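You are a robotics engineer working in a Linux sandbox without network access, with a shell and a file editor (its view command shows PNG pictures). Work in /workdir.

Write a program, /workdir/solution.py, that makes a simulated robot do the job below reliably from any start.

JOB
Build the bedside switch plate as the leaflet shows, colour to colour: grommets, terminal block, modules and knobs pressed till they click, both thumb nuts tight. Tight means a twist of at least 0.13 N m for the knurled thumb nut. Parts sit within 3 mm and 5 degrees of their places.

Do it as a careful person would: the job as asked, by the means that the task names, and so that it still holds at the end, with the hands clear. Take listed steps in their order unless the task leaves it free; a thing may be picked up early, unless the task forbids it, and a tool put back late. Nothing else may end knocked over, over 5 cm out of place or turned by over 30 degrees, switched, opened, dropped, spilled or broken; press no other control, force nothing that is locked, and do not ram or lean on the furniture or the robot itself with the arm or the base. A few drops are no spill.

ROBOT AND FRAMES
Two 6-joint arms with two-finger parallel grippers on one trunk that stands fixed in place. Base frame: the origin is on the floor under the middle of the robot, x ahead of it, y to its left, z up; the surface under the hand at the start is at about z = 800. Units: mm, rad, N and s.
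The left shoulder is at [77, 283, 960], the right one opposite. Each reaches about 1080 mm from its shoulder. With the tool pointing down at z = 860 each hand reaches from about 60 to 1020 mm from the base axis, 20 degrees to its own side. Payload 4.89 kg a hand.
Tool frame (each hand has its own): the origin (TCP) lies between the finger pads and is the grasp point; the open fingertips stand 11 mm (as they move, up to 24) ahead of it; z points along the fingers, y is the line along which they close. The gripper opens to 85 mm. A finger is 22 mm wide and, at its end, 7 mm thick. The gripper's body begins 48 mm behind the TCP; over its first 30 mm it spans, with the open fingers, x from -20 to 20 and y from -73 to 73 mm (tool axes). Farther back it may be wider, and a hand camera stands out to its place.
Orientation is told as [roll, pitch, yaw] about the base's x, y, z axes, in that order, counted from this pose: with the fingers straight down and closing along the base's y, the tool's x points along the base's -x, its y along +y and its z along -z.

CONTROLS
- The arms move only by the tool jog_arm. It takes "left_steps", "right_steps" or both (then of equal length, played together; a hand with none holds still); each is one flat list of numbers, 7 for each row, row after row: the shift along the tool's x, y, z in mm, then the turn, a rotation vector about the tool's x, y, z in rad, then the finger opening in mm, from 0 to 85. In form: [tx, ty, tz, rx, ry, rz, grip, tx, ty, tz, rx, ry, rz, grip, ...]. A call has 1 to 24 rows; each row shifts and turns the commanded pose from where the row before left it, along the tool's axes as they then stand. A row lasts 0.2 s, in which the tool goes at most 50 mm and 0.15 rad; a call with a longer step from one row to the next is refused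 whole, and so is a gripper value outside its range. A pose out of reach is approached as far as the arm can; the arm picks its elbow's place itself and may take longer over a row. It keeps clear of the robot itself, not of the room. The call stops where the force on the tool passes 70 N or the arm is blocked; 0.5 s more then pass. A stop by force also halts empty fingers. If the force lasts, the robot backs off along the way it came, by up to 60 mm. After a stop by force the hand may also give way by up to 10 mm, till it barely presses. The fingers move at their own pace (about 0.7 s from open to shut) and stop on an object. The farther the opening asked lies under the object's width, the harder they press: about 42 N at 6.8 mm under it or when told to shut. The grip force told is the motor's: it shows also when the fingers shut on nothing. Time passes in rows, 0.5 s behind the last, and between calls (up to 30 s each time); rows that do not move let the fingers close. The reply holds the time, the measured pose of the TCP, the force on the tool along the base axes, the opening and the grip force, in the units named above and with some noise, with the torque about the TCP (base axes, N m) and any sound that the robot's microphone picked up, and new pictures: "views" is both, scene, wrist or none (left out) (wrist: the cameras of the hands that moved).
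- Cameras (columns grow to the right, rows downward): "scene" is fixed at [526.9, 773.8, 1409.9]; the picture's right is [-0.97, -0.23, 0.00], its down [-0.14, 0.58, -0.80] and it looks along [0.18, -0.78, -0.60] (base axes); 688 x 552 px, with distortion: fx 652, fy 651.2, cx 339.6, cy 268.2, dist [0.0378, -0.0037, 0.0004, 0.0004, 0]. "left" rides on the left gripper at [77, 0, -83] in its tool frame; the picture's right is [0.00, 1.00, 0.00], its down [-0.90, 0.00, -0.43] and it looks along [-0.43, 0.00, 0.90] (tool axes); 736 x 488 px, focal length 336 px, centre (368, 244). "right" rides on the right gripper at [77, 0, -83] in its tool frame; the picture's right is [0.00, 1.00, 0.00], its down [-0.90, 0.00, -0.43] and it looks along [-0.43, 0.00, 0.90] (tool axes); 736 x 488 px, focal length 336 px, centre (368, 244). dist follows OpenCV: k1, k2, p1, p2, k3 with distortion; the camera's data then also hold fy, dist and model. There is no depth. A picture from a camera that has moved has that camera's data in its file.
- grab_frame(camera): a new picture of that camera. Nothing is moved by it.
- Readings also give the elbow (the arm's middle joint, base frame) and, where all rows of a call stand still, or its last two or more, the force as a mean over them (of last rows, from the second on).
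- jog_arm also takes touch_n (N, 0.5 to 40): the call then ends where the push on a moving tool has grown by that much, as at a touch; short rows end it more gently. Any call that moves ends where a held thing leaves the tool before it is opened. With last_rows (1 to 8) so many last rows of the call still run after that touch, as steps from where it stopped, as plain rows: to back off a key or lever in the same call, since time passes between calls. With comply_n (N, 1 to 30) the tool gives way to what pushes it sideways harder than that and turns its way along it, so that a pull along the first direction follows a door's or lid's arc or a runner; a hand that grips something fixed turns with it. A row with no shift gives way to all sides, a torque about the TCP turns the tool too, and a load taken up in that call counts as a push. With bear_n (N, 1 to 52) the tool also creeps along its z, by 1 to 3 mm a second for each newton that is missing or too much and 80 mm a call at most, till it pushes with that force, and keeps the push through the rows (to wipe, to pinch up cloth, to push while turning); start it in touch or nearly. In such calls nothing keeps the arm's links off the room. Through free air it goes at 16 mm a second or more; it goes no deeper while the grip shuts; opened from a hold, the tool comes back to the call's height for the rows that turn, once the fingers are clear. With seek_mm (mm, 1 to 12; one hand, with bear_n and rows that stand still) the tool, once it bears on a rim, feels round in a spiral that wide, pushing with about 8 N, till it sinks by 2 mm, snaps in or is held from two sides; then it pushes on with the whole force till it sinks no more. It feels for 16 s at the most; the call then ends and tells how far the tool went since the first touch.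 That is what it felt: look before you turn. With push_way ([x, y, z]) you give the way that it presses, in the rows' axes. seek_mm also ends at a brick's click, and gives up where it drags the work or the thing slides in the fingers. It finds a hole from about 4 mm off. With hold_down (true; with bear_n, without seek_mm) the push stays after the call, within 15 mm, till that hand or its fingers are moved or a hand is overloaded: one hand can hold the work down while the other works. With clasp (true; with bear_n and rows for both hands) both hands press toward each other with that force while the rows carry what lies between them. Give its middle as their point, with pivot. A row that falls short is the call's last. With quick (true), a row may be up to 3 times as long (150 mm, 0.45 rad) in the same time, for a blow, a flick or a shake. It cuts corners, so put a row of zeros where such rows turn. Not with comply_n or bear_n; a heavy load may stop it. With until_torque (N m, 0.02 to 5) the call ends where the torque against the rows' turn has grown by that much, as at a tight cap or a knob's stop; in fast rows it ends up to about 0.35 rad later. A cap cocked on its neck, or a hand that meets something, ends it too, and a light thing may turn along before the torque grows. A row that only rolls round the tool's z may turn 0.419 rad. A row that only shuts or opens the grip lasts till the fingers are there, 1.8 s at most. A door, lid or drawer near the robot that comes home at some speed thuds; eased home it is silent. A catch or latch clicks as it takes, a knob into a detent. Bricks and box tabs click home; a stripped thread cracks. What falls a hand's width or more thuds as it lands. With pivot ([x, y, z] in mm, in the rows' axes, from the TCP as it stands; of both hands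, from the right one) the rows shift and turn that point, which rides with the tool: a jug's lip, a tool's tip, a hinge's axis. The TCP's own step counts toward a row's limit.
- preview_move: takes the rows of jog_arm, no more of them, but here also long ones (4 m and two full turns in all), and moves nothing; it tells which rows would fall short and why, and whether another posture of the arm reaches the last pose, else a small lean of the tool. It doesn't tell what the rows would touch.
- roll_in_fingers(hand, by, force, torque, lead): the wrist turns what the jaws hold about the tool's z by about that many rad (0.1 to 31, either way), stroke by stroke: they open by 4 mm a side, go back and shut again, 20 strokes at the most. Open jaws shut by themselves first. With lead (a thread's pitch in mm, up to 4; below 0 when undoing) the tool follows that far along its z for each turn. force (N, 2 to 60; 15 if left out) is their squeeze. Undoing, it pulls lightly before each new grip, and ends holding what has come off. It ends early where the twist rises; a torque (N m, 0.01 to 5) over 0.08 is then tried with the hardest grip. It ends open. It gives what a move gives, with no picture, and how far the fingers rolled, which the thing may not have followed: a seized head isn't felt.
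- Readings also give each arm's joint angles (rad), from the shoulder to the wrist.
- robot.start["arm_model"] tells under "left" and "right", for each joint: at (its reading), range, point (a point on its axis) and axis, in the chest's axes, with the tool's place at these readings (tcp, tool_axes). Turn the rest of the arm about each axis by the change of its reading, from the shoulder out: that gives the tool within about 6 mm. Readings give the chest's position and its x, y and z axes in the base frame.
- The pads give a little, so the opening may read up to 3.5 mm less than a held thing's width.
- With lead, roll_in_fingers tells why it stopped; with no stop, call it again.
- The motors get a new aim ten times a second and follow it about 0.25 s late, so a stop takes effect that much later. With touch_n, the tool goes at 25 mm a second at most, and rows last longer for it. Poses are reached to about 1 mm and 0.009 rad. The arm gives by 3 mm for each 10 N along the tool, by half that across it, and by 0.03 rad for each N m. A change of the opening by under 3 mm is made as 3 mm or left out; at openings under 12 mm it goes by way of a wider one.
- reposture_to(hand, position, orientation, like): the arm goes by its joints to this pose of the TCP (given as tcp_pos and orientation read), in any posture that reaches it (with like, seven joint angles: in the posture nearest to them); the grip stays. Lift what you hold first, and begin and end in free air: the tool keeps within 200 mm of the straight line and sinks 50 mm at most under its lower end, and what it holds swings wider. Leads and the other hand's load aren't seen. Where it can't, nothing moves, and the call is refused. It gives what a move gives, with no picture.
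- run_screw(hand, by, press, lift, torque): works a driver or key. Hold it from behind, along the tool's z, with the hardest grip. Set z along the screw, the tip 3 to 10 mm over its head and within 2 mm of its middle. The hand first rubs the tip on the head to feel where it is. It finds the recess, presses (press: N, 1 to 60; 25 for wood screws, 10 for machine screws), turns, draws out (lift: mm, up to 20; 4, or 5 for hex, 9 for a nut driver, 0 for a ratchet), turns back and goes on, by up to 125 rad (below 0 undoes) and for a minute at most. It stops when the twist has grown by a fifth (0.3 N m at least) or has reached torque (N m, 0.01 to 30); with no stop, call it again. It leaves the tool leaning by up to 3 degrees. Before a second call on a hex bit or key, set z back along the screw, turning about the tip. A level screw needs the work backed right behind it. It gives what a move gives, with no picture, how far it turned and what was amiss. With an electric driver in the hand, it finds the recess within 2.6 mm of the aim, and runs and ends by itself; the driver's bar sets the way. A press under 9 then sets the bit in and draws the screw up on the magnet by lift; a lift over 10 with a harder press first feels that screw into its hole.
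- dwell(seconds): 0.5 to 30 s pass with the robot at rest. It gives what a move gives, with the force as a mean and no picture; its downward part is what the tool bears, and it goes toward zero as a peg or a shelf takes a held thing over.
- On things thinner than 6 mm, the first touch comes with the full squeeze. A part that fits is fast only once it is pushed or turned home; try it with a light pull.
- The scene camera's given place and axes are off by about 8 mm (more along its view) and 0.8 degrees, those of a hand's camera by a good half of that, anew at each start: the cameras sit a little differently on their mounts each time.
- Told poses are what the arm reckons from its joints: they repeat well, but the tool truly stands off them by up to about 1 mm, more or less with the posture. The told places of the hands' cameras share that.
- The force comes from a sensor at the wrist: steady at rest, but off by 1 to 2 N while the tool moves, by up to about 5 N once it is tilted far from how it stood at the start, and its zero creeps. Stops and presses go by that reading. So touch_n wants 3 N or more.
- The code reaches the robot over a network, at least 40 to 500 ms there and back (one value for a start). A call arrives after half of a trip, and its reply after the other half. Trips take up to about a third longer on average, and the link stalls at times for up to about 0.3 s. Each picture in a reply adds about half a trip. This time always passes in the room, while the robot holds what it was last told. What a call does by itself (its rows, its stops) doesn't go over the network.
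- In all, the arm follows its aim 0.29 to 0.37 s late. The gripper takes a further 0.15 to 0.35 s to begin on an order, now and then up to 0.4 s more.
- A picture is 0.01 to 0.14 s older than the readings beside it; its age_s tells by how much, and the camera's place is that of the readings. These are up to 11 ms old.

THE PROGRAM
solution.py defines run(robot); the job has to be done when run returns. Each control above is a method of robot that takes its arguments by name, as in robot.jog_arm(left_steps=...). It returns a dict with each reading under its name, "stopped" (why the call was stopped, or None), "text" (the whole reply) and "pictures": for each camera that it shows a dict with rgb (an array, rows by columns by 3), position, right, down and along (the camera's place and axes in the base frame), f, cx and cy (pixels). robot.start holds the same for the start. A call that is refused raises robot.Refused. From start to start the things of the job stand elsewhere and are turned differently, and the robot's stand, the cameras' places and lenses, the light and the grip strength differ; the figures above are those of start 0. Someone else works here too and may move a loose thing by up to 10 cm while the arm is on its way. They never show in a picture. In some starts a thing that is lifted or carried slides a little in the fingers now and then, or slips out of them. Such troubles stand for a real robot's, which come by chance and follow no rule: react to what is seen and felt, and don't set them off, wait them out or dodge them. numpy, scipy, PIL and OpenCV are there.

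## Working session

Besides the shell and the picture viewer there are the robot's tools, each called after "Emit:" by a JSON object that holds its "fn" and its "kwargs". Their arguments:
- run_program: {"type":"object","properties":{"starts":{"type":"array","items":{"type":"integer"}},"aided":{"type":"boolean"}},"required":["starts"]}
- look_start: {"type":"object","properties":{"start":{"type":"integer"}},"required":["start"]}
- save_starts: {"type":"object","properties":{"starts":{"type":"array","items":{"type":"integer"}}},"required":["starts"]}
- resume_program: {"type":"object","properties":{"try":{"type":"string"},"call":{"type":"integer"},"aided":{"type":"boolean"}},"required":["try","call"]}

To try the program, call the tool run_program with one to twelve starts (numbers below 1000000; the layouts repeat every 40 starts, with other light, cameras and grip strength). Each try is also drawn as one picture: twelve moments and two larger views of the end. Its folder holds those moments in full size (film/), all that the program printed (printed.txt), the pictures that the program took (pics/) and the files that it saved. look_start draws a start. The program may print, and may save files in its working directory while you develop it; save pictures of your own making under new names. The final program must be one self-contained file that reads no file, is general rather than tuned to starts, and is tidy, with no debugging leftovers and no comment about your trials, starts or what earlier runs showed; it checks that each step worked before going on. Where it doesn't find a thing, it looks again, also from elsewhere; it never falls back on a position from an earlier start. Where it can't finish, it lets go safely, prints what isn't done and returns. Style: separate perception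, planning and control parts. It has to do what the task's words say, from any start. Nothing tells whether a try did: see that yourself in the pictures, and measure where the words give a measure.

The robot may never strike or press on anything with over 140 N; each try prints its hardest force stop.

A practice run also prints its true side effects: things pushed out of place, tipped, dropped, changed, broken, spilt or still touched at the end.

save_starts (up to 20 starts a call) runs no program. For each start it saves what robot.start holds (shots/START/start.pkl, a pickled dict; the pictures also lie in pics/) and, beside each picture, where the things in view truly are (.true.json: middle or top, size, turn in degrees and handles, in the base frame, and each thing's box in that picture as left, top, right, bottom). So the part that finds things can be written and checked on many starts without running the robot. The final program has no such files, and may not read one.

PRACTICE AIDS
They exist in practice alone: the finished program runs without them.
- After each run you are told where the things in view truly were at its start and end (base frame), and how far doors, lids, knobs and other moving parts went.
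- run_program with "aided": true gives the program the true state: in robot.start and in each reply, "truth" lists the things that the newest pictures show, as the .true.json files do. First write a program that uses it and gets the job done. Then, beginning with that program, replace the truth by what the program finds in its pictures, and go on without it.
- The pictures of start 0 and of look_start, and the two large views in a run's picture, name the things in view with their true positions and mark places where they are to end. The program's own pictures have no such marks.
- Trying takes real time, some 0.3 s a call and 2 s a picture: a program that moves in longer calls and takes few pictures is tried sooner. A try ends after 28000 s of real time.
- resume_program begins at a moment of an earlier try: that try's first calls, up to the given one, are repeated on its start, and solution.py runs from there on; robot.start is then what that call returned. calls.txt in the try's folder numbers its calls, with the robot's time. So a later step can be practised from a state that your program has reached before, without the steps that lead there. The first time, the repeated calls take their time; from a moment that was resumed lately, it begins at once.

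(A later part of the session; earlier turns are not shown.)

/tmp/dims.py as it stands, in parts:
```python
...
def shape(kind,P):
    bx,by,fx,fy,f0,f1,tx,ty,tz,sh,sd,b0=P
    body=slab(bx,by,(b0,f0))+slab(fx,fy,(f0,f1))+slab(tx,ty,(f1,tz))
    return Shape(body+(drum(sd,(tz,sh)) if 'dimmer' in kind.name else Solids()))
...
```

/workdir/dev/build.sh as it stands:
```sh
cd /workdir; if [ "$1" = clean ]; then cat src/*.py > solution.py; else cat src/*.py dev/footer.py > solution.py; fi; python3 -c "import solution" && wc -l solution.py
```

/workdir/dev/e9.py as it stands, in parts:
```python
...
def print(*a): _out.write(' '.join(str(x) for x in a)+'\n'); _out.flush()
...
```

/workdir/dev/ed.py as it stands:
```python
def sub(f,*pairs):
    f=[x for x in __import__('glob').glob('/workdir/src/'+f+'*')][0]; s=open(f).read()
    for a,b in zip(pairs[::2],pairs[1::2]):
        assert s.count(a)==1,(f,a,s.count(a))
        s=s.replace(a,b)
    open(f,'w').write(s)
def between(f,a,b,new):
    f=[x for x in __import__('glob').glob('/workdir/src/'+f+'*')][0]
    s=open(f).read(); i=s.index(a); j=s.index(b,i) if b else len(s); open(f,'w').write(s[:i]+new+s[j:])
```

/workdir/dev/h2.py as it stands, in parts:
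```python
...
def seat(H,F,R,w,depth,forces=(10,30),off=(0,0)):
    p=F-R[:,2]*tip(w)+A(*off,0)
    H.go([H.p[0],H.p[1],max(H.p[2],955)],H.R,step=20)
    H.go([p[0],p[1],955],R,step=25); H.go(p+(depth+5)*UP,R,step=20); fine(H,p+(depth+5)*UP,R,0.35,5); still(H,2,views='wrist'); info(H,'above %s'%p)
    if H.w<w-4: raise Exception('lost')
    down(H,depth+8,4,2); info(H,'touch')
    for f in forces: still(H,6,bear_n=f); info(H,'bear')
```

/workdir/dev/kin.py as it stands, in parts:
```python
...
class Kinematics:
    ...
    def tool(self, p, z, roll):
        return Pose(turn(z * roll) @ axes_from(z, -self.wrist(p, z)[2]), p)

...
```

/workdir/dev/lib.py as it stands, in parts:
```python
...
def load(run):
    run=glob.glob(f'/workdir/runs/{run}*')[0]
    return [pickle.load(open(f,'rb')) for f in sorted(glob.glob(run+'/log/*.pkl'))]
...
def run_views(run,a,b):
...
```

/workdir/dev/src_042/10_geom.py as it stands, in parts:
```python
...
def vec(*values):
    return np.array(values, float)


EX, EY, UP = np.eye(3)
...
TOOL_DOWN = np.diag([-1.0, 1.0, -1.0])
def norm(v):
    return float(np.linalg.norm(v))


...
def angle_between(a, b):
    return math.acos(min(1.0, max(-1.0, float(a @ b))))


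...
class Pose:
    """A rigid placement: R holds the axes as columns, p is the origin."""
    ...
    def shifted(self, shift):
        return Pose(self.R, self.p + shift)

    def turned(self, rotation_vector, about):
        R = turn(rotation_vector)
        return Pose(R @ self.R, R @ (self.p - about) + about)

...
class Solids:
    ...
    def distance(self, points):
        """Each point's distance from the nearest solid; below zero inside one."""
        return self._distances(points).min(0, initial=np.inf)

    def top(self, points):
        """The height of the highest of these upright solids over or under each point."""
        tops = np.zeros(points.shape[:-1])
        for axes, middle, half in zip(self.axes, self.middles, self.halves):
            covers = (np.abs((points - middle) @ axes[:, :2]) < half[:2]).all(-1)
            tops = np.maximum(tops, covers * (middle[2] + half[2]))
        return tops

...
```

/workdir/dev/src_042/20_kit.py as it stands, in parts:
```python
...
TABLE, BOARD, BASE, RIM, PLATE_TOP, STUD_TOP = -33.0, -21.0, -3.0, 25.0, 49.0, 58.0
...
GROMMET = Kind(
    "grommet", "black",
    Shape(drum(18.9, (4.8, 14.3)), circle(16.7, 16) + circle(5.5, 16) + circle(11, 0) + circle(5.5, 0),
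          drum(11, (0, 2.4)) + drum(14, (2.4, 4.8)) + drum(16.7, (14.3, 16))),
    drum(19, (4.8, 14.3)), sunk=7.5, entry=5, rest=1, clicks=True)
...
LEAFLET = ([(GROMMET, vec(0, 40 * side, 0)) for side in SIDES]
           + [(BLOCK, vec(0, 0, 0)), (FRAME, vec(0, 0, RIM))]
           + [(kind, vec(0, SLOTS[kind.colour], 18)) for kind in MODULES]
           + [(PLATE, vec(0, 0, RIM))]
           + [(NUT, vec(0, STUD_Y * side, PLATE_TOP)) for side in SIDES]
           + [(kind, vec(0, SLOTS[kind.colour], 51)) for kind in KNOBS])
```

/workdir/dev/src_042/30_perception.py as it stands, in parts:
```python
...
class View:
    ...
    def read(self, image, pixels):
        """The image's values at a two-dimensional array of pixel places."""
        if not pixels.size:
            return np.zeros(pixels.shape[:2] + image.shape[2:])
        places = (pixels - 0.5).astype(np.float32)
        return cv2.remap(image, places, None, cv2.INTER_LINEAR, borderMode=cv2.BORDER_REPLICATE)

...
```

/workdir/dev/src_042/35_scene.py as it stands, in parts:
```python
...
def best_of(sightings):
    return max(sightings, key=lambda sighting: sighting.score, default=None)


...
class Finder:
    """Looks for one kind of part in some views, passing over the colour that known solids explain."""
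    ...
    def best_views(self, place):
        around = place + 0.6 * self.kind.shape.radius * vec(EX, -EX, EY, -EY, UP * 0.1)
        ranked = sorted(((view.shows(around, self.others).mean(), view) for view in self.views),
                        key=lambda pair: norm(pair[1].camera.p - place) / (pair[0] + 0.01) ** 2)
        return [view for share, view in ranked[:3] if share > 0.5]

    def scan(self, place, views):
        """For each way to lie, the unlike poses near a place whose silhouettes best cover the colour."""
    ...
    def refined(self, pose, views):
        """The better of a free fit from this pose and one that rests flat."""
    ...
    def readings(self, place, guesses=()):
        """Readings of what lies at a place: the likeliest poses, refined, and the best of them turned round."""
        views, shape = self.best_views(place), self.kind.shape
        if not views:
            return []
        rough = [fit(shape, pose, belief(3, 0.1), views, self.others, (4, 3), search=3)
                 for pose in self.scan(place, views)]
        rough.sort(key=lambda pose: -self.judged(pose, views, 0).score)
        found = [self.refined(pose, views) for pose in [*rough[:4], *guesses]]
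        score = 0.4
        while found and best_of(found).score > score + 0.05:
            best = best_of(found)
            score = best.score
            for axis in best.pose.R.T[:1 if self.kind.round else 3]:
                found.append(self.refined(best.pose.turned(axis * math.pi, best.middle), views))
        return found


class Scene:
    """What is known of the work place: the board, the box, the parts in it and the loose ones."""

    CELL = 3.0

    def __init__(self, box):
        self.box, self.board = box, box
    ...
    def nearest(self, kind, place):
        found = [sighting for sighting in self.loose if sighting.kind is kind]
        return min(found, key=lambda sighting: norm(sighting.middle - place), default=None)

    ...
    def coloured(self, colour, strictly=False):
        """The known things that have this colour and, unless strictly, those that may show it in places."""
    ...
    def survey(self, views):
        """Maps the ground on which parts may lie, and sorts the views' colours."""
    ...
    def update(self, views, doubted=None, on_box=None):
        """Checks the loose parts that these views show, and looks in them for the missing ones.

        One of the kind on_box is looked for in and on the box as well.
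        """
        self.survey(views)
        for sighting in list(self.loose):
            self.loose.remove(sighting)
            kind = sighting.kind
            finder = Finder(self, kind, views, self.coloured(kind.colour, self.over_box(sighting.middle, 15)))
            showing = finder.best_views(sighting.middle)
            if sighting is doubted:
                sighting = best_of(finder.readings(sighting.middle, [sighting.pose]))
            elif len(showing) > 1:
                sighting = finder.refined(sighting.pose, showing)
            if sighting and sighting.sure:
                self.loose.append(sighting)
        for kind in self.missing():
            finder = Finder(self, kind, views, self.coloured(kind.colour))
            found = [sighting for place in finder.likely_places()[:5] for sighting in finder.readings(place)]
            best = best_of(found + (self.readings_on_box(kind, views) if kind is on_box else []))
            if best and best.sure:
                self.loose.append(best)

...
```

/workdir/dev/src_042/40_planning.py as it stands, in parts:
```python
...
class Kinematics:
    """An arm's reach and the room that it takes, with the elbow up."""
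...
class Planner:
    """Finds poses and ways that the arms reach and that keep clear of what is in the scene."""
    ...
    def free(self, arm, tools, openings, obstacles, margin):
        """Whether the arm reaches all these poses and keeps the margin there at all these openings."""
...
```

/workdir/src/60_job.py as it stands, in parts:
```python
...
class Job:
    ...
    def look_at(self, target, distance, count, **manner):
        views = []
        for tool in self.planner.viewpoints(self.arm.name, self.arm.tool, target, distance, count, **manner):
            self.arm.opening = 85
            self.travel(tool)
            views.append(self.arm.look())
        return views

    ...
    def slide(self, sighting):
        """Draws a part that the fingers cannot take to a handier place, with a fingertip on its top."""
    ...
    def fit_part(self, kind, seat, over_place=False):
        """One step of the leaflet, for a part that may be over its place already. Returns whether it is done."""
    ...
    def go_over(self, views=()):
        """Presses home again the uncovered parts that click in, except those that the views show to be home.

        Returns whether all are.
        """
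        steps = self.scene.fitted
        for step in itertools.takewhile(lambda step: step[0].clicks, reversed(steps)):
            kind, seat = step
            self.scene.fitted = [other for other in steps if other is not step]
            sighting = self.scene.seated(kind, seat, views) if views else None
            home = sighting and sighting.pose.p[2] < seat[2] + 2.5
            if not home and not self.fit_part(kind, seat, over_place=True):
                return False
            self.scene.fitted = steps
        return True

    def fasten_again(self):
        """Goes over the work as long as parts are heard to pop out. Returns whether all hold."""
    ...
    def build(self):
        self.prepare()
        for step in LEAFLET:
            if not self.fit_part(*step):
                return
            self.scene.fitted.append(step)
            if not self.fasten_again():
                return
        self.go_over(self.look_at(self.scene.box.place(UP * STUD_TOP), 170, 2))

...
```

```bash
cd /workdir && export OMP_NUM_THREADS=1; sed -n '/^def run_views/,/^def /p' dev/lib.py; cat > /tmp/g1.py <<'E'
exec(open('/workdir/dev/lib.py').read())
for a,b in ((137,138),(151,153)):
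    sc,V=run_views('043_start15038',a-1,b)
    print([v.i for v in V],[(s.kind.name,s.middle) for s in sc.loose if s.kind is GROMMET])
    s0=[s for s in sc.loose if s.kind is GROMMET][0]; sc.loose.remove(s0); sc.survey(V)
    f=Finder(sc,GROMMET,V,sc.coloured('black',True))
    for place in (s0.middle, vec(863,20,846)):
        print('place',place)
        vs=f.best_views(place)
        print(' scan',[(round(math.degrees(angle_between(p.z,UP))),p.place(GROMMET.shape.middle).round().tolist()) for p in f.scan(place,vs)])
        for s in f.readings(place): print('  ',s.middle,'tilt %.0f'%math.degrees(angle_between(s.pose.z,UP)),'sc %.2f e %.2f f %.2f'%(s.score,s.edges,s.fill))
E
python3 /tmp/g1.py; sed -n '/def staging/,/def overturning/p' src/40_planning.py | head -40; sed -n '/def slide/,$p' src/40_planning.py | head -45
```

```text
def run_views(run,a,b):
    d=sorted(glob.glob(f'/workdir/runs/{run}*'))[0]
    st=[f for f in sorted(glob.glob(d+'/log/state*.pk')) if int(f[-7:-3])<=b][-1]
    sc,M=scene_of(pickle.load(open(st,'rb'))); V=[]; w={}
    for i in range(max(a-6,0),b+1):
        name,k,r=pickle.load(open(d+'/log/%04d.pkl'%i,'rb'))
        for h in ('left','right'):
            if h+'_gripper_width' in r: w[h]=r[h+'_gripper_width']
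        if i>=a and name=='grab_frame':
            h=k['camera']; v=View(decoded(r['pictures'][h]),M[h],w[h]); v.i=i; v.truth=r.get('truth'); V.append(v)
    return sc,V
[136, 138] [('grommet', array([861.07,  15.86, 840.68]))]
place [861.07  15.86 840.68]
 scan [(0, [861.0, 16.0, 841.0]), (90, [863.0, 16.0, 841.0]), (90, [861.0, 16.0, 841.0]), (90, [861.0, 16.0, 841.0]), (90, [861.0, 14.0, 844.0]), (180, [861.0, 16.0, 844.0]), (45, [861.0, 16.0, 841.0]), (45, [863.0, 16.0, 841.0]), (68, [861.0, 14.0, 844.0]), (68, [860.0, 17.0, 847.0]), (157, [861.0, 16.0, 844.0]), (157, [861.0, 16.0, 844.0]), (112, [861.0, 17.0, 844.0]), (112, [860.0, 16.0, 844.0])]
   [860.    15.45 842.93] tilt 90 sc 1.09 e 0.63 f 0.88
   [861.08  15.86 840.68] tilt 0 sc 0.85 e 0.36 f 0.85
   [861.36  15.83 843.69] tilt 153 sc 0.76 e 0.35 f 0.86
   [860.63  15.6  841.11] tilt 38 sc 0.77 e 0.35 f 0.86
   [860.5   15.38 842.95] tilt 90 sc 0.72 e 0.30 f 0.84
place [863.  20. 846.]
 scan [(0, [862.0, 16.0, 840.0]), (90, [862.0, 14.0, 843.0]), (90, [860.0, 16.0, 843.0]), (90, [862.0, 16.0, 843.0]), (90, [862.0, 16.0, 840.0]), (180, [862.0, 16.0, 843.0]), (45, [860.0, 16.0, 843.0]), (68, [862.0, 14.0, 843.0]), (68, [862.0, 16.0, 840.0]), (68, [860.0, 17.0, 846.0]), (157, [862.0, 16.0, 843.0]), (112, [862.0, 14.0, 843.0]), (135, [860.0, 16.0, 843.0]), (157, [862.0, 14.0, 843.0])]
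   [860.    15.45 842.93] tilt 90 sc 1.08 e 0.62 f 0.89
   [861.09  15.86 840.7 ] tilt 0 sc 0.85 e 0.35 f 0.85
   [860.01  15.27 843.65] tilt 127 sc 0.76 e 0.35 f 0.85
   [860.96  14.64 842.73] tilt 97 sc 0.79 e 0.36 f 0.90
   [860.49  15.37 842.9 ] tilt 90 sc 0.72 e 0.31 f 0.84
[151, 153] [('grommet', array([864.2 ,  22.55, 842.44]))]
place [864.2   22.55 842.44]
 scan [(0, [864.0, 23.0, 842.0]), (90, [863.0, 23.0, 842.0]), (90, [864.0, 23.0, 845.0]), (90, [864.0, 23.0, 842.0]), (90, [864.0, 24.0, 842.0]), (180, [864.0, 23.0, 845.0]), (23, [864.0, 23.0, 842.0]), (68, [863.0, 23.0, 842.0]), (68, [864.0, 21.0, 845.0]), (23, [863.0, 23.0, 842.0]), (112, [863.0, 23.0, 845.0]), (157, [863.0, 23.0, 845.0]), (135, [866.0, 23.0, 842.0]), (112, [864.0, 23.0, 845.0])]
   [862.09  22.53 845.67] tilt 114 sc 0.97 e 0.56 f 0.83
   [862.07  22.51 845.71] tilt 113 sc 0.99 e 0.58 f 0.82
   [864.09  22.53 842.63] tilt 9 sc 0.81 e 0.37 f 0.82
   [862.15  22.69 845.11] tilt 22 sc 0.76 e 0.37 f 0.80
   [864.73  22.99 844.89] tilt 82 sc 0.75 e 0.36 f 0.82
place [863.  20. 846.]
 scan [(0, [863.0, 23.0, 843.0]), (90, [863.0, 23.0, 843.0]), (90, [864.0, 23.0, 843.0]), (90, [864.0, 23.0, 843.0]), (90, [864.0, 23.0, 843.0]), (180, [864.0, 23.0, 843.0]), (23, [864.0, 23.0, 843.0]), (68, [863.0, 23.0, 843.0]), (68, [864.0, 23.0, 843.0]), (68, [864.0, 23.0, 843.0]), (157, [863.0, 23.0, 846.0]), (112, [863.0, 23.0, 846.0]), (112, [863.0, 23.0, 843.0]), (157, [864.0, 23.0, 843.0])]
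   [862.09  22.53 845.67] tilt 114 sc 0.97 e 0.56 f 0.83
   [862.09  22.52 845.67] tilt 112 sc 0.98 e 0.57 f 0.82
   [863.93  22.57 842.93] tilt 9 sc 0.83 e 0.39 f 0.82
   [863.72  23.07 842.92] tilt 33 sc 0.78 e 0.38 f 0.83
   [864.7   22.95 844.91] tilt 82 sc 0.74 e 0.36 f 0.83
    def staging(self, sighting, faces, arm, then):
        """A carry to a clearing with one of these faces up, from where `then` finds a way on."""
        carries = self.takings(sighting, faces, MOST_LEAN, (2, -2), arm)
        trials = ((carry, goal) for carry in itertools.islice(carries, 10)
                  for goals in self.layings(carry) for goal in itertools.islice(goals, 4))
        for carry, goal in itertools.islice(trials, 20):
            if self.supposing(sighting, self.scene.settled(sighting.kind, goal), then):
                carry.goal = goal
                return carry
        return None

    def overturning(self, sighting, arm, then):
    def slide(self, sighting, arm):
        """For a part that cannot be taken: an arm, a tool pose on its top, and a shift that frees it."""
        outline, middle = sighting.pose.place(sighting.kind.shape.points), sighting.middle
        top = outline[outline[:, 2] > outline[:, 2].max() - 1.5].mean(0)
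        name, tool = self.approach(top + UP * 3, 0, arm, sighting)
        if not name:
            return None
        obstacles, ground = self.obstacles(name, sighting), self.scene.fixed()
        beside = obstacles.over(outline[:, 2].min() + 3).near(middle, 200)
        least = min(beside.distance(outline).min(), 3) - 1
        on_edge = sighting.kind.long and abs(sighting.pose.z[2]) < 0.3
        in_vain = [unit(shift) for start, shift in self.slides if norm(start - middle) < 8]
        shifts = []
        for heading in (turn(UP * math.pi * i / 8) @ EX for i in range(16)):
            handicap = 30 * sum(heading @ other > 0.75 for other in in_vain)
            handicap += 40 * on_edge * (heading @ sighting.pose.z)
            for shift in np.outer(np.arange(10, 90, 10), heading):
                room = beside.distance(outline + shift).min()
                drop = np.ptp(ground.top(middle + vec(0 * shift, shift, shift + 12 * heading)))
                if room < least or drop > 2 or not self.free(name, [tool.shifted(shift)], [0], obstacles, 0.3):
                    break
                upright = Pose(TOOL_DOWN, middle + shift + UP * 50)
                slack = max(kinematics.slack(upright) for kinematics in self.kinematics.values())
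                shifts.append((min(room, 30) + 2 * min(slack, 20) - 0.05 * norm(shift) - handicap, shift))
        return (name, tool, max(shifts, key=lambda pair: pair[0])[1]) if shifts else None

    def failures_like(self, tool):
        return sum(norm(tool.p - other.p) < 25 and (np.abs((tool.R * other.R).sum(0)) > 0.93).all()
                   for other in self.failed)

    def takings(self, sighting, faces, most_lean, sinkings, arm, suits=bool):
        """The carries that begin with a free grip on the part, the best first; arm is the one preferred."""
        pose, options = sighting.pose, {}
        for cost, grip, face, width in grips(sighting.kind, pose.R[2], faces, most_lean, sinkings):
            tool = pose @ grip
            failures = self.failures_like(tool)
            for name, kinematics in self.kinematics.items():
                slack, roll = kinematics.slack(tool), abs(kinematics.roll(tool))
                if failures < 2 and slack > 0 and roll < kinematics.roll_limit:
                    total = cost + failures + 0.15 * (name != arm) + 0.02 * roll + 0.002 * max(0, 60 - slack)
                    options[total] = Carry(name, sighting, grip, face, width, width + 16)
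                    options[total + 0.6] = Carry(name, sighting, grip, face, width, width + 7)
        obstacles, given = {name: self.obstacles(name, sighting) for name in self.kinematics}, set()

        def clear(carry, heights):
```

```bash
cd /workdir && export OMP_NUM_THREADS=1; python3 - <<'E'
exec(open('/workdir/dev/ed.py').read())
sub('35','''                sighting = best_of(finder.readings(sighting.middle, [sighting.pose]))
''','''                sighting = finder.read_again(sighting)
''')
sub('35','''                found.append(self.refined(best.pose.turned(axis * math.pi, best.middle), views))
        return found
''','''                found.append(self.refined(best.pose.turned(axis * math.pi, best.middle), views))
        return found

    def read_again(self, sighting):
        """The best reading of a part seen before; if it is poor or lies aside, its own place is read as well."""
        best = best_of(self.readings(sighting.middle, [sighting.pose]))
        if best and (best.edges < 0.45 or norm(best.middle - sighting.middle) > 4):
            best = best_of([best] + self.readings(best.middle))
        return best
''')
sub('40','''                room = beside.distance(outline + shift).min()
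                drop = np.ptp(ground.top(middle + vec(0 * shift, shift, shift + 12 * heading)))
                if room < least or drop > 2 or not self.free(name, [tool.shifted(shift)], [0], obstacles, 0.3):
                    break
                upright = Pose(TOOL_DOWN, middle + shift + UP * 50)
                slack = max(kinematics.slack(upright) for kinematics in self.kinematics.values())
                shifts.append((min(room, 30) + 2 * min(slack, 20) - 0.05 * norm(shift) - handicap, shift))
        return (name, tool, max(shifts, key=lambda pair: pair[0])[1]) if shifts else None
''','''                if not self.free(name, [tool.shifted(shift)], [0], obstacles, 0.3):
                    break
                room = beside.distance(outline + shift).min()
                drop = np.ptp(ground.top(middle + vec(0 * shift, shift, shift + 12 * heading)))
                if room < least or drop > 2:
                    nudges.append((room - handicap, shift))
                    break
                upright = Pose(TOOL_DOWN, middle + shift + UP * 50)
                slack = max(kinematics.slack(upright) for kinematics in self.kinematics.values())
                shifts.append((min(room, 30) + 2 * min(slack, 20) - 0.05 * norm(shift) - handicap, shift))
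        shifts = shifts or nudges
        return (name, tool, max(shifts, key=lambda pair: pair[0])[1]) if shifts else None
''')
sub('40','''        shifts = []
        for heading in (turn''','''        shifts, nudges = [], []                 # a nudge is for a part that has no free way at all
        for heading in (turn''')
sub('60','''home = sighting and sighting.pose.p[2] < seat[2] + 2.5''','''home = sighting and sighting.pose.p[2] < seat[2] + kind.rest / 2''')
sub('60','''self.go_over(self.look_at(self.scene.box.place(UP * STUD_TOP), 170, 2))''','''self.go_over(self.look_at(self.scene.box.place(UP * (STUD_TOP + 18)), 160, 2))''')
E
cat > /tmp/g2.py <<'E'
exec(open('/workdir/dev/lib.py').read())
run='043_start15038'
start=pickle.load(open('/workdir/runs/%s/log/0000.pkl'%run,'rb'))[2]
K={n:Kinematics(start['arm_model'][n],vec(*start['chest position'])) for n in ('left','right')}
for a,b,c in ((136,138,132),(150,153,148)):
    sc,V=run_views(run,a,b); sc,_=run_views(run,c,c)
    s0=[s for s in sc.loose if s.kind is GROMMET][0]
    s0.pose=s0.pose.shifted((vec(855,24,847) if a==136 else vec(852,38,841))-s0.middle)
    sc.update(V,doubted=s0); s=[s for s in sc.loose if s.kind is GROMMET][0]
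    print(s.middle,'tilt %.0f'%math.degrees(angle_between(s.pose.z,UP)),'sc %.2f e %.2f f %.2f'%(s.score,s.edges,s.fill))
for b in (195,202):
    sc,V=run_views(run,b,b); P=Planner(sc,K); s=[s for s in sc.loose if s.kind is GROMMET][0]
    for i in range(3):
        r=P.slide(s,'left'); print(s.middle, s.pose.z, r and (r[0],r[1].p,r[2]))
        if r: P.slides.append((s.middle,r[2]))
E
python3 /tmp/g2.py
```

```text
[860.01  15.45 842.92] tilt 90 sc 1.09 e 0.63 f 0.89
[862.16  22.54 845.49] tilt 107 sc 0.94 e 0.53 f 0.83
[850.7   -2.93 846.35] [ 0.06  0.9  -0.44] ('left', array([850.6 ,  -2.8 , 882.54]), array([ 0., 10.,  0.]))
[850.7   -2.93 846.35] [ 0.06  0.9  -0.44] ('left', array([850.6 ,  -2.8 , 882.54]), array([7.07, 7.07, 0.  ]))
[850.7   -2.93 846.35] [ 0.06  0.9  -0.44] ('left', array([850.6 ,  -2.8 , 882.54]), array([-7.07,  7.07,  0.  ]))
[850.89  -2.65 845.75] [ 0.06  0.89 -0.44] ('left', array([850.78,  -2.49, 881.94]), array([ 0., 10.,  0.]))
[850.89  -2.65 845.75] [ 0.06  0.89 -0.44] ('left', array([850.78,  -2.49, 881.94]), array([-7.07,  7.07,  0.  ]))
[850.89  -2.65 845.75] [ 0.06  0.89 -0.44] ('left', array([850.78,  -2.49, 881.94]), array([7.07, 7.07, 0.  ]))
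```

```bash
cd /workdir && echo "043_start15038 195" > dev/resume.txt && cat > dev/hook.py <<'E'
def _b(self):
    s=self.scene.nearest(GROMMET,self.scene.box.p)
    self.slide(s)
    for step in LEAFLET[len(self.scene.fitted):3]:
        if not self.fit_part(*step): return
        self.scene.fitted.append(step)
        if not self.fasten_again(): return
Job.build=_b
E
bash dev/build.sh; sed -n 193,198p runs/043_start15038/calls.txt
```

```text
2259 solution.py
193 492.6 s grab_frame
194 496.5 s jog_arm
195 496.9 s grab_frame
196 502.3 s jog_arm
197 503.5 s jog_arm
198 504.7 s jog_arm
```

Emit:
{"fn": "resume_program", "kwargs": {"try": "043_start15038", "call": 195, "aided": true}}

```text
start 15038: the program ran to its end; ended at 808 s after 140 calls; force stops 0; side effects: none; picture: runs/044_start15038/film.png
truly, at the start (base frame, mm): grey grid frame middle [830.0, 265.0, 816.0], turned -90.0 degrees; brass faceplate middle [934.0, 253.0, 824.0], turned -63.0 degrees; rubber cable grommet middle [760.0, 195.0, 820.0], turned -90.0 degrees; rubber cable grommet middle [757.0, 262.0, 820.0], turned 146.0 degrees; earth terminal block middle [757.0, 28.0, 819.0], turned -99.0 degrees; rocker switch module middle [872.0, -224.0, 824.0], turned 35.0 degrees; red dimmer module middle [840.0, -125.0, 834.0], turned -90.0 degrees; blue dimmer module middle [979.0, -246.0, 824.0], turned -54.0 degrees; charger module middle [973.0, 19.0, 824.0], turned 34.0 degrees; knurled thumb nut middle [955.0, -294.0, 819.0], turned 116.0 degrees; red dimmer knob middle [797.0, -180.0, 820.0], turned 159.0 degrees; knurled thumb nut middle [766.0, -295.0, 819.0], turned 112.0 degrees; blue dimmer knob middle [749.0, -246.0, 820.0], turned 118.0 degrees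; drill driver chuck middle [937.0, 460.0, 1007.0], turned to -0.0 degrees (shut 0.0, open 360.0); mounted steel back box middle [850.0, 40.0, 851.0], turned -90.0 degrees; switch kit board middle [860.0, 40.0, 810.0], turned -90.0 degrees
truly, at the end (base frame, mm): grey grid frame middle [830.0, 265.0, 816.0], turned -90.0 degrees; brass faceplate middle [934.0, 253.0, 824.0], turned -63.0 degrees; rubber cable grommet middle [851.0, 80.0, 841.0], turned -176.0 degrees; rubber cable grommet middle [851.0, 0.0, 841.0], turned -78.0 degrees; earth terminal block middle [851.0, 40.0, 841.0], turned -90.0 degrees; rocker switch module middle [872.0, -224.0, 824.0], turned 35.0 degrees; red dimmer module middle [840.0, -125.0, 834.0], turned -90.0 degrees; blue dimmer module middle [979.0, -246.0, 824.0], turned -54.0 degrees; charger module middle [973.0, 19.0, 824.0], turned 34.0 degrees; knurled thumb nut middle [955.0, -294.0, 819.0], turned 116.0 degrees; red dimmer knob middle [797.0, -180.0, 820.0], turned 159.0 degrees; knurled thumb nut middle [766.0, -295.0, 819.0], turned 112.0 degrees; blue dimmer knob middle [749.0, -246.0, 820.0], turned 118.0 degrees
truly, parts that move: drill driver chuck turns from 0 (shut) to 360 (open) degrees: -0 at the start, -0 to -0 on the way, -0 at the end; drill driver trigger slides from 0 (shut) to 8 (open) mm: -0 at the start, -0 to -0 on the way, -0 at the end; drill driver battery release button slides from 0 (shut) to 4 (open) mm: -0 at the start, -0 to -0 on the way, -0 at the end; arbor press ram slides from 0 (shut) to 40 (open) mm: -0 at the start, -0 to -0 on the way, -0 at the end; fluted dowel slides from 0 (shut) to 25 (open) mm: 0 at the start, 0 to 0 on the way, 0 at the end; glue gun switch turns from -8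 (shut) to 8 (open) degrees: -8 at the start, -8 to -8 on the way, -8 at the end; glue gun trigger slides from 0 (shut) to 12 (open) mm: -0 at the start, -0 to -0 on the way, -0 at the end
Not done: grid frame, rocker switch, red dimmer, blue dimmer, charger, faceplate, thumb nut, thumb nut, red knob, blue knob
t 808 calls 141
```

```bash
cd /workdir && grep -E 'SLIDE|plan =>|inspect =>|TROUBLE|HEARD|STEP' runs/044_start15038/out.txt | cut -c1-150; rm dev/resume.txt dev/hook.py; cat dev/inject.py
```

```text
 496.9 #0   SLIDE grommet        [851.  -3. 846.] sc 1.00 e 1.00 f 1.00 tilt 116 (116) d [-0.3  0.1  0.3] 
 518.7 #11      plan => None (3.0s)
 527.5 #15      inspect => grommet        [851.   1. 848.] sc 1.01 e 0.61 f 0.90 tilt 148 (147) d [-0.1  0.1  0.5]  
 527.5 #15    plan => None (2.5s)
 527.5 #15    SLIDE grommet        [851.   1. 848.] sc 1.01 e 0.61 f 0.90 tilt 148 (147) d [-0.1  0.1  0.5] 
 551.1 #25      plan => None (2.7s)
 560.7 #29      inspect => grommet        [850.   5. 846.] sc 1.05 e 0.65 f 0.90 tilt 180 (180) d [-0.3 -0.8  0.1]  
 560.7 #29    plan => Carry(left grommet lean 45 w 19/26 -> [ 765. -110.  829.] lean 45  grip [ -4.7  -7.8 -13.7]) (9.7s)
 597.8 #43      plan => Carry(left grommet lean 60 w 19/35 -> [ 765. -102.  825.] lean 30  grip [-13.7  -5.7  -7.7]) (1.3s)
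 608.6 #48      inspect => grommet        [ 764. -109.  821.] sc 1.12 e 0.65 f 0.90 tilt 180 (180) d [ 0.1 -0.1  0.8]  
 608.6 #48    plan => Carry(left grommet lean 60 w 19/35 -> [ 765. -102.  825.] lean 30  grip [-12.7  -8.4  -7.9]) (1.2s)
 642.4 #62      plan => Carry(right grommet lean 30 w 19/35 -> [ 765. -110.  815.] lean 60  grip [-15.9 -10.4  20.5]) (0.6s)
 658.2 #68      inspect => grommet        [ 767. -109.  822.] sc 1.06 e 0.61 f 0.83 tilt  90 ( 90) d [1.2 0.6 0.6]  
 658.2 #68    plan => Carry(right grommet lean 30 w 19/35 -> [ 765. -110.  815.] lean 60  grip [-15.9 -10.4  20.5]) (0.7s)
 693.9 #84      plan => Carry(right grommet lean 7 w 19/35 -> [851.   0. 833.] lean 7 final grip [ 0.  -4.  32.7]) (0.6s)
 704.8 #89      inspect => grommet        [ 765. -110.  821.] sc 1.27 e 0.77 f 0.86 tilt   0 (  0) d [0.2 0.4 1. ]  
 704.8 #89    plan => Carry(right grommet lean 8 w 19/35 -> [851.   0. 833.] lean 7 final grip [-0.4  4.  32.7]) (0.6s)
 736.1 #105     . R 7 {'bear_n': 32} [850.9, 4.6, 863.1] w 18.4 F [-5.2 -1.  25.9] HEARD snap 
 741.9 #109 STEP grommet True
 741.9 #109     plan => Carry(left terminal block lean 0 w 14/30 -> [852.  41. 833.] lean 0 final grip [ 0.  -0.  31.1]) (0.2s)
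 761.7 #117     inspect => terminal block [757.  28. 821.] sc 1.39 e 0.83 f 0.74 tilt   0 (  0) d [-0.1 -0.3  1.6]  
 761.7 #117   plan => Carry(left terminal block lean 0 w 14/30 -> [852.  41. 833.] lean 0 final grip [ 0.   0.  31.1]) (0.1s)
 796.6 #135     . L 7 {'bear_n': 32} [850.8, 40.0, 862.2] w 14.0 F [-3.9 -0.2 27.7] HEARD snap 
 802.8 #139 STEP terminal block True
# fault injection: lets the held part fall at a random moment of a carry
import random as _rnd
_R=_rnd.Random(int(abs(robot.start['pictures']['left']['rgb'][::50,::50].astype(int).sum())))
class _I: left=None; count={}
_take=Arm.take
def take(self,width):
    r=_take(self,width); _I.left=None; _I.plan=r
    return r
Arm.take=take
_ins,_put=Job.insert,Job.put_down
def insert(self,carry):
    k=len(self.scene.fitted); _I.left=None
    if _I.count.get(k,0)<DROPS and _R.random()<P_FINAL:
        far=norm((self.arm.tool.p-carry.goal.p)[:2]); _I.left=('near',_R.choice([0,10,20,30,45,60,80,110]),_R.random()<0.12,carry.goal.p); _I.count[k]=_I.count.get(k,0)+1
    try: return _ins(self,carry)
    finally: _I.left=None
def put_down(self,carry):
    k=len(self.scene.fitted); _I.left=None
    if _I.count.get(k,0)<DROPS and _R.random()<P_STAGE:
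        _I.left=('rows',_R.randint(2,12)); _I.count[k]=_I.count.get(k,0)+1
    try: return _put(self,carry)
    finally: _I.left=None
Job.insert,Job.put_down=insert,put_down
_play=Arm.play
def play(self,rows,**o):
    if self.held_width and _I.left:
        hit=None; pose=self.aim
        for i,row in enumerate(rows):
            pose=pose@row
            if _I.left[0]=='rows':
                _I.left=('rows',_I.left[1]-1)
                if _I.left[1]<=0: hit=i; break
            else:
                _,d,low,goal=_I.left
                part=(pose@D.job.carry.grip.inverse()).p
                if (part[2]-goal[2]<D.job.carry.kind.entry+12 and norm((part-goal)[:2])<8) if low else norm((part-goal)[:2])<d+4: hit=i; break
        if hit is not None:
            _I.left=None; was=self.opening; w=self.held_width; rows=rows[:hit+1]
            steps=[float(v) for i,row in enumerate(rows) for v in (*row.p,*turn_vector(row.R),min(85,w+8) if i>=hit-1 else was)]
            self.note(self.robot.jog_arm(**{self.name+'_steps':steps}))
            self.aim=self.tool; self.held_width=None; self.opening=w+8; _play(self,[Pose()]); self.opening=was
            say('INJECTED DROP'); raise Trouble('injected')
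    return _play(self,rows,**o)
Arm.play=play
```

```bash
cd /workdir && (echo "P_FINAL,P_STAGE,DROPS=0.35,0.15,1"; cat dev/inject.py) > dev/hook.py; bash dev/build.sh
```

```text
2259 solution.py
```

Emit:
{"fn": "run_program", "kwargs": {"starts": [21002,22013,23020,24027,25033,26039], "aided": true}}

```text
start 21002: the program ran to its end; ended at 1595 s after 691 calls; force stops 0; side effects: none; picture: runs/045_start21002/film.png
truly, at the start (base frame, mm): grey grid frame middle [680.0, 265.0, 816.0], turned -90.0 degrees; brass faceplate middle [775.0, 265.0, 824.0], turned -90.0 degrees; rubber cable grommet middle [610.0, 195.0, 820.0], turned -90.0 degrees; rubber cable grommet middle [610.0, 245.0, 820.0], turned -90.0 degrees; earth terminal block middle [628.0, 307.0, 819.0], turned -113.0 degrees; rocker switch module middle [702.0, -330.0, 820.0], turned -101.0 degrees; red dimmer module middle [837.0, -91.0, 824.0], turned 178.0 degrees; blue dimmer module middle [584.0, -85.0, 824.0], turned 140.0 degrees; charger module middle [732.0, -114.0, 824.0], turned -13.0 degrees; knurled thumb nut middle [794.0, -302.0, 819.0], turned 150.0 degrees; red dimmer knob middle [678.0, -228.0, 820.0], turned -84.0 degrees; knurled thumb nut middle [594.0, -298.0, 819.0], turned -59.0 degrees; blue dimmer knob middle [637.0, -173.0, 820.0], turned 29.0 degrees; drill driver chuck middle [787.0, 460.0, 1007.0], turned to -0.0 degrees (shut 0.0, open 360.0); drill driver trigger middle [882.0, 460.0, 959.0], slid to -0.0 (shut 0.0, open 8.0); drill driver middle [895.0, 460.0, 944.0], turned 90.0 degrees
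truly, at the end (base frame, mm): brass faceplate middle [701.0, 38.0, 870.0], turned -91.0 degrees; rocker switch module middle [701.0, 80.0, 867.0], turned 90.0 degrees; red dimmer module middle [701.0, 52.0, 873.0], turned 90.0 degrees; blue dimmer module middle [701.0, 24.0, 873.0], turned 90.0 degrees; charger module middle [701.0, -4.0, 867.0], turned -91.0 degrees; knurled thumb nut middle [701.0, -29.0, 889.0], turned -143.0 degrees; red dimmer knob middle [701.0, 52.0, 892.0], turned -14.0 degrees; knurled thumb nut middle [701.0, 107.0, 889.0], turned -140.0 degrees; blue dimmer knob middle [701.0, 24.0, 892.0], turned 99.0 degrees; glue gun switch middle [700.0, -570.0, 949.0], turned to -8.0 degrees (shut -8.0, open 8.0); glue gun trigger middle [691.0, -554.0, 885.0], slid to -0.0 (shut 0.0, open 12.0); glue gun middle [686.0, -546.0, 873.0], turned -150.0 degrees; drill driver chuck middle [787.0, 460.0, 1007.0], turned to -0.0 degrees (shut 0.0, open 360.0)
truly, parts that move: drill driver chuck turns from 0 (shut) to 360 (open) degrees: -0 at the start, -0 to -0 on the way, -0 at the end; drill driver trigger slides from 0 (shut) to 8 (open) mm: -0 at the start, -0 to -0 on the way, -0 at the end; drill driver direction switch slides from 0 (shut) to 8 (open) mm: 0 at the start, 0 to 0 on the way, 0 at the end; glue gun switch turns from -8 (shut) to 8 (open) degrees: -8 at the start, -8 to -8 on the way, -8 at the end; drill driver battery release button slides from 0 (shut) to 4 (open) mm: -0 at the start, -0 to -0 on the way, -0 at the end; arbor press ram slides from 0 (shut) to 40 (open) mm: -0 at the start, -0 to -0 on the way, -0 at the end; fluted dowel slides from 0 (shut) to 25 (open) mm: 0 at the start, 0 to 0 on the way, 0 at the end; glue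 gun trigger slides from 0 (shut) to 12 (open) mm: -0 at the start, -0 to -0 on the way, -0 at the end
The switch plate is built.
t 1595 calls 692 2:injected; 3:injected; 4:injected; 6:injected; 12:injected

start 22013: the program ran to its end; ended at 2299 s after 1064 calls; force stops 0; side effects: none; picture: runs/045_start22013/film.png
truly, at the start (base frame, mm): grey grid frame middle [830.0, 265.0, 816.0], turned -90.0 degrees; brass faceplate middle [925.0, 265.0, 824.0], turned -90.0 degrees; rubber cable grommet middle [760.0, 111.0, 820.0], turned -172.0 degrees; rubber cable grommet middle [761.0, 263.0, 820.0], turned -52.0 degrees; earth terminal block middle [760.0, 305.0, 819.0], turned -90.0 degrees; rocker switch module middle [908.0, -316.0, 824.0], turned 157.0 degrees; red dimmer module middle [944.0, -90.0, 824.0], turned 176.0 degrees; blue dimmer module middle [973.0, -305.0, 824.0], turned 34.0 degrees; charger module middle [952.0, 11.0, 824.0], turned 133.0 degrees; knurled thumb nut middle [757.0, -70.0, 819.0], turned 82.0 degrees; red dimmer knob middle [784.0, -291.0, 820.0], turned 28.0 degrees; knurled thumb nut middle [834.0, -263.0, 819.0], turned 15.0 degrees; blue dimmer knob middle [772.0, -247.0, 820.0], turned -135.0 degrees; glue gun switch middle [850.0, -570.0, 949.0], turned to -8.0 degrees (shut -8.0, open 8.0); glue gun trigger middle [841.0, -555.0, 885.0], slid to -0.0 (shut 0.0, open 12.0); drill driver chuck middle [937.0, 460.0, 1007.0], turned to -0.0 degrees (shut 0.0, open 360.0)
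truly, at the end (base frame, mm): brass faceplate middle [850.0, 41.0, 870.0], turned -90.0 degrees; rocker switch module middle [851.0, 83.0, 867.0], turned 90.0 degrees; red dimmer module middle [851.0, 55.0, 873.0], turned 90.0 degrees; blue dimmer module middle [851.0, 27.0, 873.0], turned 90.0 degrees; charger module middle [851.0, -1.0, 867.0], turned -90.0 degrees; knurled thumb nut middle [851.0, 108.0, 889.0], turned -18.0 degrees; red dimmer knob middle [851.0, 55.0, 892.0], turned -141.0 degrees; knurled thumb nut middle [850.0, -28.0, 889.0], turned -89.0 degrees; blue dimmer knob middle [851.0, 27.0, 892.0], turned 137.0 degrees
truly, parts that move: glue gun switch turns from -8 (shut) to 8 (open) degrees: -8 at the start, -8 to -8 on the way, -8 at the end; glue gun trigger slides from 0 (shut) to 12 (open) mm: -0 at the start, -0 to -0 on the way, -0 at the end; drill driver chuck turns from 0 (shut) to 360 (open) degrees: -0 at the start, -0 to -0 on the way, -0 at the end; drill driver battery release button slides from 0 (shut) to 4 (open) mm: -0 at the start, -0 to -0 on the way, -0 at the end; arbor press ram slides from 0 (shut) to 40 (open) mm: -0 at the start, -0 to -0 on the way, -0 at the end; fluted dowel slides from 0 (shut) to 25 (open) mm: 0 at the start, 0 to 0 on the way, 0 at the end; arbor press lever turns from 0 (shut) to 100 (open) degrees: -0 at the start, -0 to -0 on the way, -0 at the end; laser level switch turns from -8 (shut) to 8 (open) degrees: -8 at the start, -8 to -8 on the way, -8 at the end
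The switch plate is built.
t 2299 calls 1065 0:injected; 2:injected; 3:injected; 4:injected; 8:injected

start 23020: the program ran to its end; ended at 1258 s after 601 calls; force stops 0; side effects: none; picture: runs/045_start23020/film.png
truly, at the start (base frame, mm): grey grid frame middle [780.0, 265.0, 816.0], turned -90.0 degrees; brass faceplate middle [875.0, 265.0, 824.0], turned -90.0 degrees; rubber cable grommet middle [710.0, 195.0, 820.0], turned -90.0 degrees; rubber cable grommet middle [709.0, 259.0, 820.0], turned 139.0 degrees; earth terminal block middle [710.0, 305.0, 819.0], turned -90.0 degrees; rocker switch module middle [876.0, -332.0, 818.0], turned -86.0 degrees; red dimmer module middle [897.0, 15.0, 824.0], turned 163.0 degrees; blue dimmer module middle [847.0, -171.0, 824.0], turned 83.0 degrees; charger module middle [802.0, -123.0, 824.0], turned 94.0 degrees; knurled thumb nut middle [941.0, -212.0, 819.0], turned -61.0 degrees; red dimmer knob middle [707.0, -298.0, 820.0], turned 175.0 degrees; knurled thumb nut middle [748.0, -171.0, 819.0], turned 95.0 degrees; blue dimmer knob middle [774.0, -296.0, 820.0], turned 142.0 degrees
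truly, at the end (base frame, mm): grey grid frame middle [801.0, 41.0, 862.0], turned -90.0 degrees; brass faceplate middle [875.0, 265.0, 824.0], turned -90.0 degrees; rubber cable grommet middle [801.0, 1.0, 841.0], turned 143.0 degrees; earth terminal block middle [801.0, 41.0, 841.0], turned -90.0 degrees; rocker switch module middle [876.0, -332.0, 818.0], turned -86.0 degrees; red dimmer module middle [897.0, 15.0, 824.0], turned 163.0 degrees; blue dimmer module middle [847.0, -171.0, 824.0], turned 83.0 degrees; charger module middle [802.0, -123.0, 824.0], turned 94.0 degrees; knurled thumb nut middle [941.0, -212.0, 819.0], turned -61.0 degrees; red dimmer knob middle [707.0, -298.0, 820.0], turned 175.0 degrees; knurled thumb nut middle [748.0, -171.0, 819.0], turned 95.0 degrees; blue dimmer knob middle [774.0, -296.0, 820.0], turned 142.0 degrees
truly, parts that move: drill driver chuck turns from 0 (shut) to 360 (open) degrees: -0 at the start, -0 to -0 on the way, -0 at the end; drill driver battery release button slides from 0 (shut) to 4 (open) mm: -0 at the start, -0 to -0 on the way, -0 at the end; arbor press ram slides from 0 (shut) to 40 (open) mm: -0 at the start, -0 to -0 on the way, -0 at the end; fluted dowel slides from 0 (shut) to 25 (open) mm: 0 at the start, 0 to 0 on the way, 0 at the end; glue gun switch turns from -8 (shut) to 8 (open) degrees: -8 at the start, -8 to -8 on the way, -8 at the end; glue gun trigger slides from 0 (shut) to 12 (open) mm: -0 at the start, -0 to -0 on the way, -0 at the end; drill driver trigger slides from 0 (shut) to 8 (open) mm: -0 at the start, -0 to -0 on the way, -0 at the end; laser level switch turns from -8 (shut) to 8 (open) degrees: -8 at the start, -8 to -8 on the way, -8 at the end
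Not done: rocker switch, red dimmer, blue dimmer, charger, faceplate, thumb nut, thumb nut, red knob, blue knob
t 1258 calls 602 1:injected; 2:injected

start 24027: the program ran to its end; ended at 1671 s after 716 calls; force stops 0; side effects: none; picture: runs/045_start24027/film.png
truly, at the start (base frame, mm): grey grid frame middle [780.0, 215.0, 816.0], turned -90.0 degrees; brass faceplate middle [875.0, 215.0, 824.0], turned -90.0 degrees; rubber cable grommet middle [715.0, 208.0, 820.0], turned 110.0 degrees; rubber cable grommet middle [704.0, 107.0, 820.0], turned 20.0 degrees; earth terminal block middle [710.0, 255.0, 819.0], turned -90.0 degrees; rocker switch module middle [801.0, -251.0, 824.0], turned -127.0 degrees; red dimmer module middle [829.0, -157.0, 824.0], turned 118.0 degrees; blue dimmer module middle [840.0, -336.0, 824.0], turned -47.0 degrees; charger module middle [919.0, -40.0, 824.0], turned -160.0 degrees; knurled thumb nut middle [674.0, -147.0, 819.0], turned 46.0 degrees; red dimmer knob middle [722.0, -352.0, 820.0], turned 64.0 degrees; knurled thumb nut middle [686.0, -259.0, 819.0], turned -36.0 degrees; blue dimmer knob middle [742.0, -287.0, 820.0], turned -179.0 degrees; mounted steel back box middle [800.0, -10.0, 851.0], turned -90.0 degrees; switch kit board middle [810.0, -10.0, 810.0], turned -90.0 degrees; drill driver chuck middle [887.0, 410.0, 1007.0], turned to -0.0 degrees (shut 0.0, open 360.0)
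truly, at the end (base frame, mm): brass faceplate middle [800.0, -11.0, 870.0], turned -90.0 degrees; rocker switch module middle [800.0, 31.0, 867.0], turned 91.0 degrees; red dimmer module middle [800.0, 3.0, 873.0], turned 90.0 degrees; blue dimmer module middle [800.0, -25.0, 873.0], turned -90.0 degrees; charger module middle [800.0, -53.0, 867.0], turned -89.0 degrees; knurled thumb nut middle [800.0, 58.0, 889.0], turned -35.0 degrees; red dimmer knob middle [800.0, 3.0, 892.0], turned -16.0 degrees; knurled thumb nut middle [799.0, -78.0, 889.0], turned 34.0 degrees; blue dimmer knob middle [800.0, -25.0, 892.0], turned 104.0 degrees
truly, parts that move: drill driver chuck turns from 0 (shut) to 360 (open) degrees: -0 at the start, -0 to -0 on the way, -0 at the end; drill driver battery release button slides from 0 (shut) to 4 (open) mm: -0 at the start, -0 to -0 on the way, -0 at the end; arbor press ram slides from 0 (shut) to 40 (open) mm: -0 at the start, -0 to -0 on the way, -0 at the end; fluted dowel slides from 0 (shut) to 25 (open) mm: 0 at the start, 0 to 0 on the way, 0 at the end; glue gun switch turns from -8 (shut) to 8 (open) degrees: -8 at the start, -8 to -8 on the way, -8 at the end; glue gun trigger slides from 0 (shut) to 12 (open) mm: -0 at the start, -0 to -0 on the way, -0 at the end; laser level switch turns from -8 (shut) to 8 (open) degrees: -8 at the start, -8 to -8 on the way, -8 at the end
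The switch plate is built.
t 1671 calls 717 1:injected; 3:injected; 4:injected; 6:injected; 7:injected; 10:injected

start 25033: the program ran to its end; ended at 1671 s after 754 calls; force stops 0; side effects: none; picture: runs/045_start25033/film.png
truly, at the start (base frame, mm): grey grid frame middle [730.0, 315.0, 816.0], turned -90.0 degrees; brass faceplate middle [825.0, 315.0, 824.0], turned -90.0 degrees; rubber cable grommet middle [664.0, 146.0, 820.0], turned -177.0 degrees; rubber cable grommet middle [660.0, 295.0, 820.0], turned -90.0 degrees; earth terminal block middle [660.0, 355.0, 819.0], turned -90.0 degrees; rocker switch module middle [874.0, -124.0, 824.0], turned -135.0 degrees; red dimmer module middle [841.0, 93.0, 824.0], turned 122.0 degrees; blue dimmer module middle [852.0, -222.0, 824.0], turned 128.0 degrees; charger module middle [878.0, -22.0, 824.0], turned -76.0 degrees; knurled thumb nut middle [755.0, -147.0, 819.0], turned -129.0 degrees; red dimmer knob middle [600.0, -182.0, 808.0], turned -91.0 degrees; knurled thumb nut middle [645.0, -210.0, 819.0], turned -136.0 degrees; blue dimmer knob middle [690.0, -255.0, 820.0], turned -138.0 degrees; arbor press ram middle [975.0, -230.0, 990.0], slid to -0.0 (shut 0.0, open 40.0); glue gun switch middle [750.0, -520.0, 949.0], turned to -8.0 degrees (shut -8.0, open 8.0); glue gun trigger middle [741.0, -505.0, 885.0], slid to -0.0 (shut 0.0, open 12.0)
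truly, at the end (base frame, mm): brass faceplate middle [750.0, 90.0, 870.0], turned -90.0 degrees; rocker switch module middle [750.0, 133.0, 867.0], turned -90.0 degrees; red dimmer module middle [750.0, 105.0, 873.0], turned 90.0 degrees; blue dimmer module middle [750.0, 77.0, 873.0], turned -90.0 degrees; charger module middle [751.0, 49.0, 867.0], turned -90.0 degrees; knurled thumb nut middle [750.0, 159.0, 889.0], turned 163.0 degrees; red dimmer knob middle [750.0, 105.0, 892.0], turned -173.0 degrees; knurled thumb nut middle [750.0, 23.0, 889.0], turned 88.0 degrees; blue dimmer knob middle [750.0, 77.0, 892.0], turned -50.0 degrees; glue gun switch middle [750.0, -520.0, 949.0], turned to -8.0 degrees (shut -8.0, open 8.0); socket tester middle [700.0, -693.0, 940.0], turned 180.0 degrees; glue gun trigger middle [741.0, -505.0, 885.0], slid to -0.0 (shut 0.0, open 12.0)
truly, parts that move: arbor press ram slides from 0 (shut) to 40 (open) mm: -0 at the start, -0 to -0 on the way, -0 at the end; glue gun switch turns from -8 (shut) to 8 (open) degrees: -8 at the start, -8 to -8 on the way, -8 at the end; glue gun trigger slides from 0 (shut) to 12 (open) mm: -0 at the start, -0 to -0 on the way, -0 at the end; drill driver chuck turns from 0 (shut) to 360 (open) degrees: -0 at the start, -0 to -0 on the way, -0 at the end; drill driver battery release button slides from 0 (shut) to 4 (open) mm: -0 at the start, -0 to -0 on the way, -0 at the end; drill driver trigger slides from 0 (shut) to 8 (open) mm: -0 at the start, -0 to -0 on the way, -0 at the end; fluted dowel slides from 0 (shut) to 25 (open) mm: 0 at the start, 0 to 0 on the way, 0 at the end
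The switch plate is built.
t 1671 calls 755 3:the part is no longer where it was; 5:injected; 6:injected; 7:injected; 8:injected; 10:injected

start 26039: the program ran to its end; ended at 1821 s after 825 calls; force stops 0; side effects: none; picture: runs/045_start26039/film.png
truly, at the start (base frame, mm): grey grid frame middle [780.0, 365.0, 816.0], turned -90.0 degrees; brass faceplate middle [875.0, 365.0, 824.0], turned -90.0 degrees; rubber cable grommet middle [704.0, 140.0, 820.0], turned 33.0 degrees; rubber cable grommet middle [726.0, 305.0, 820.0], turned -118.0 degrees; earth terminal block middle [705.0, 191.0, 819.0], turned 116.0 degrees; rocker switch module middle [912.0, -104.0, 824.0], turned 175.0 degrees; red dimmer module middle [902.0, 48.0, 824.0], turned 127.0 degrees; blue dimmer module middle [857.0, -168.0, 824.0], turned 121.0 degrees; charger module middle [782.0, -10.0, 824.0], turned -156.0 degrees; knurled thumb nut middle [681.0, 19.0, 819.0], turned -143.0 degrees; red dimmer knob middle [651.0, -101.0, 808.0], turned -155.0 degrees; knurled thumb nut middle [679.0, -141.0, 819.0], turned -36.0 degrees; blue dimmer knob middle [721.0, -112.0, 820.0], turned -43.0 degrees; drill driver chuck middle [887.0, 560.0, 1007.0], turned to -0.0 degrees (shut 0.0, open 360.0); mounted steel back box middle [800.0, 140.0, 851.0], turned -90.0 degrees; drill driver trigger middle [982.0, 560.0, 959.0], slid to -0.0 (shut 0.0, open 8.0)
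truly, at the end (base frame, mm): brass faceplate middle [802.0, 140.0, 870.0], turned -90.0 degrees; rocker switch module middle [802.0, 182.0, 867.0], turned 90.0 degrees; red dimmer module middle [802.0, 154.0, 873.0], turned 90.0 degrees; blue dimmer module middle [802.0, 126.0, 873.0], turned 90.0 degrees; charger module middle [802.0, 98.0, 867.0], turned 90.0 degrees; knurled thumb nut middle [801.0, 73.0, 889.0], turned 49.0 degrees; red dimmer knob middle [802.0, 154.0, 892.0], turned 55.0 degrees; knurled thumb nut middle [801.0, 209.0, 889.0], turned -105.0 degrees; blue dimmer knob middle [802.0, 126.0, 892.0], turned -109.0 degrees; socket tester middle [750.0, -643.0, 940.0], turned 180.0 degrees
truly, parts that move: drill driver chuck turns from 0 (shut) to 360 (open) degrees: -0 at the start, -0 to -0 on the way, -0 at the end; drill driver trigger slides from 0 (shut) to 8 (open) mm: -0 at the start, -0 to -0 on the way, -0 at the end; drill driver battery release button slides from 0 (shut) to 4 (open) mm: -0 at the start, -0 to -0 on the way, -0 at the end; arbor press ram slides from 0 (shut) to 40 (open) mm: -0 at the start, -0 to -0 on the way, -0 at the end; fluted dowel slides from 0 (shut) to 25 (open) mm: 0 at the start, 0 to 0 on the way, 0 at the end; glue gun trigger slides from 0 (shut) to 12 (open) mm: -0 at the start, -0 to -0 on the way, -0 at the end; laser level switch turns from -8 (shut) to 8 (open) degrees: -8 at the start, -8 to -8 on the way, -8 at the end
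The switch plate is built.
t 1821 calls 826 2:injected; 4:injected; 4:the part is no longer where it was; 6:injected; 7:injected; 9:injected; 11:injected
```

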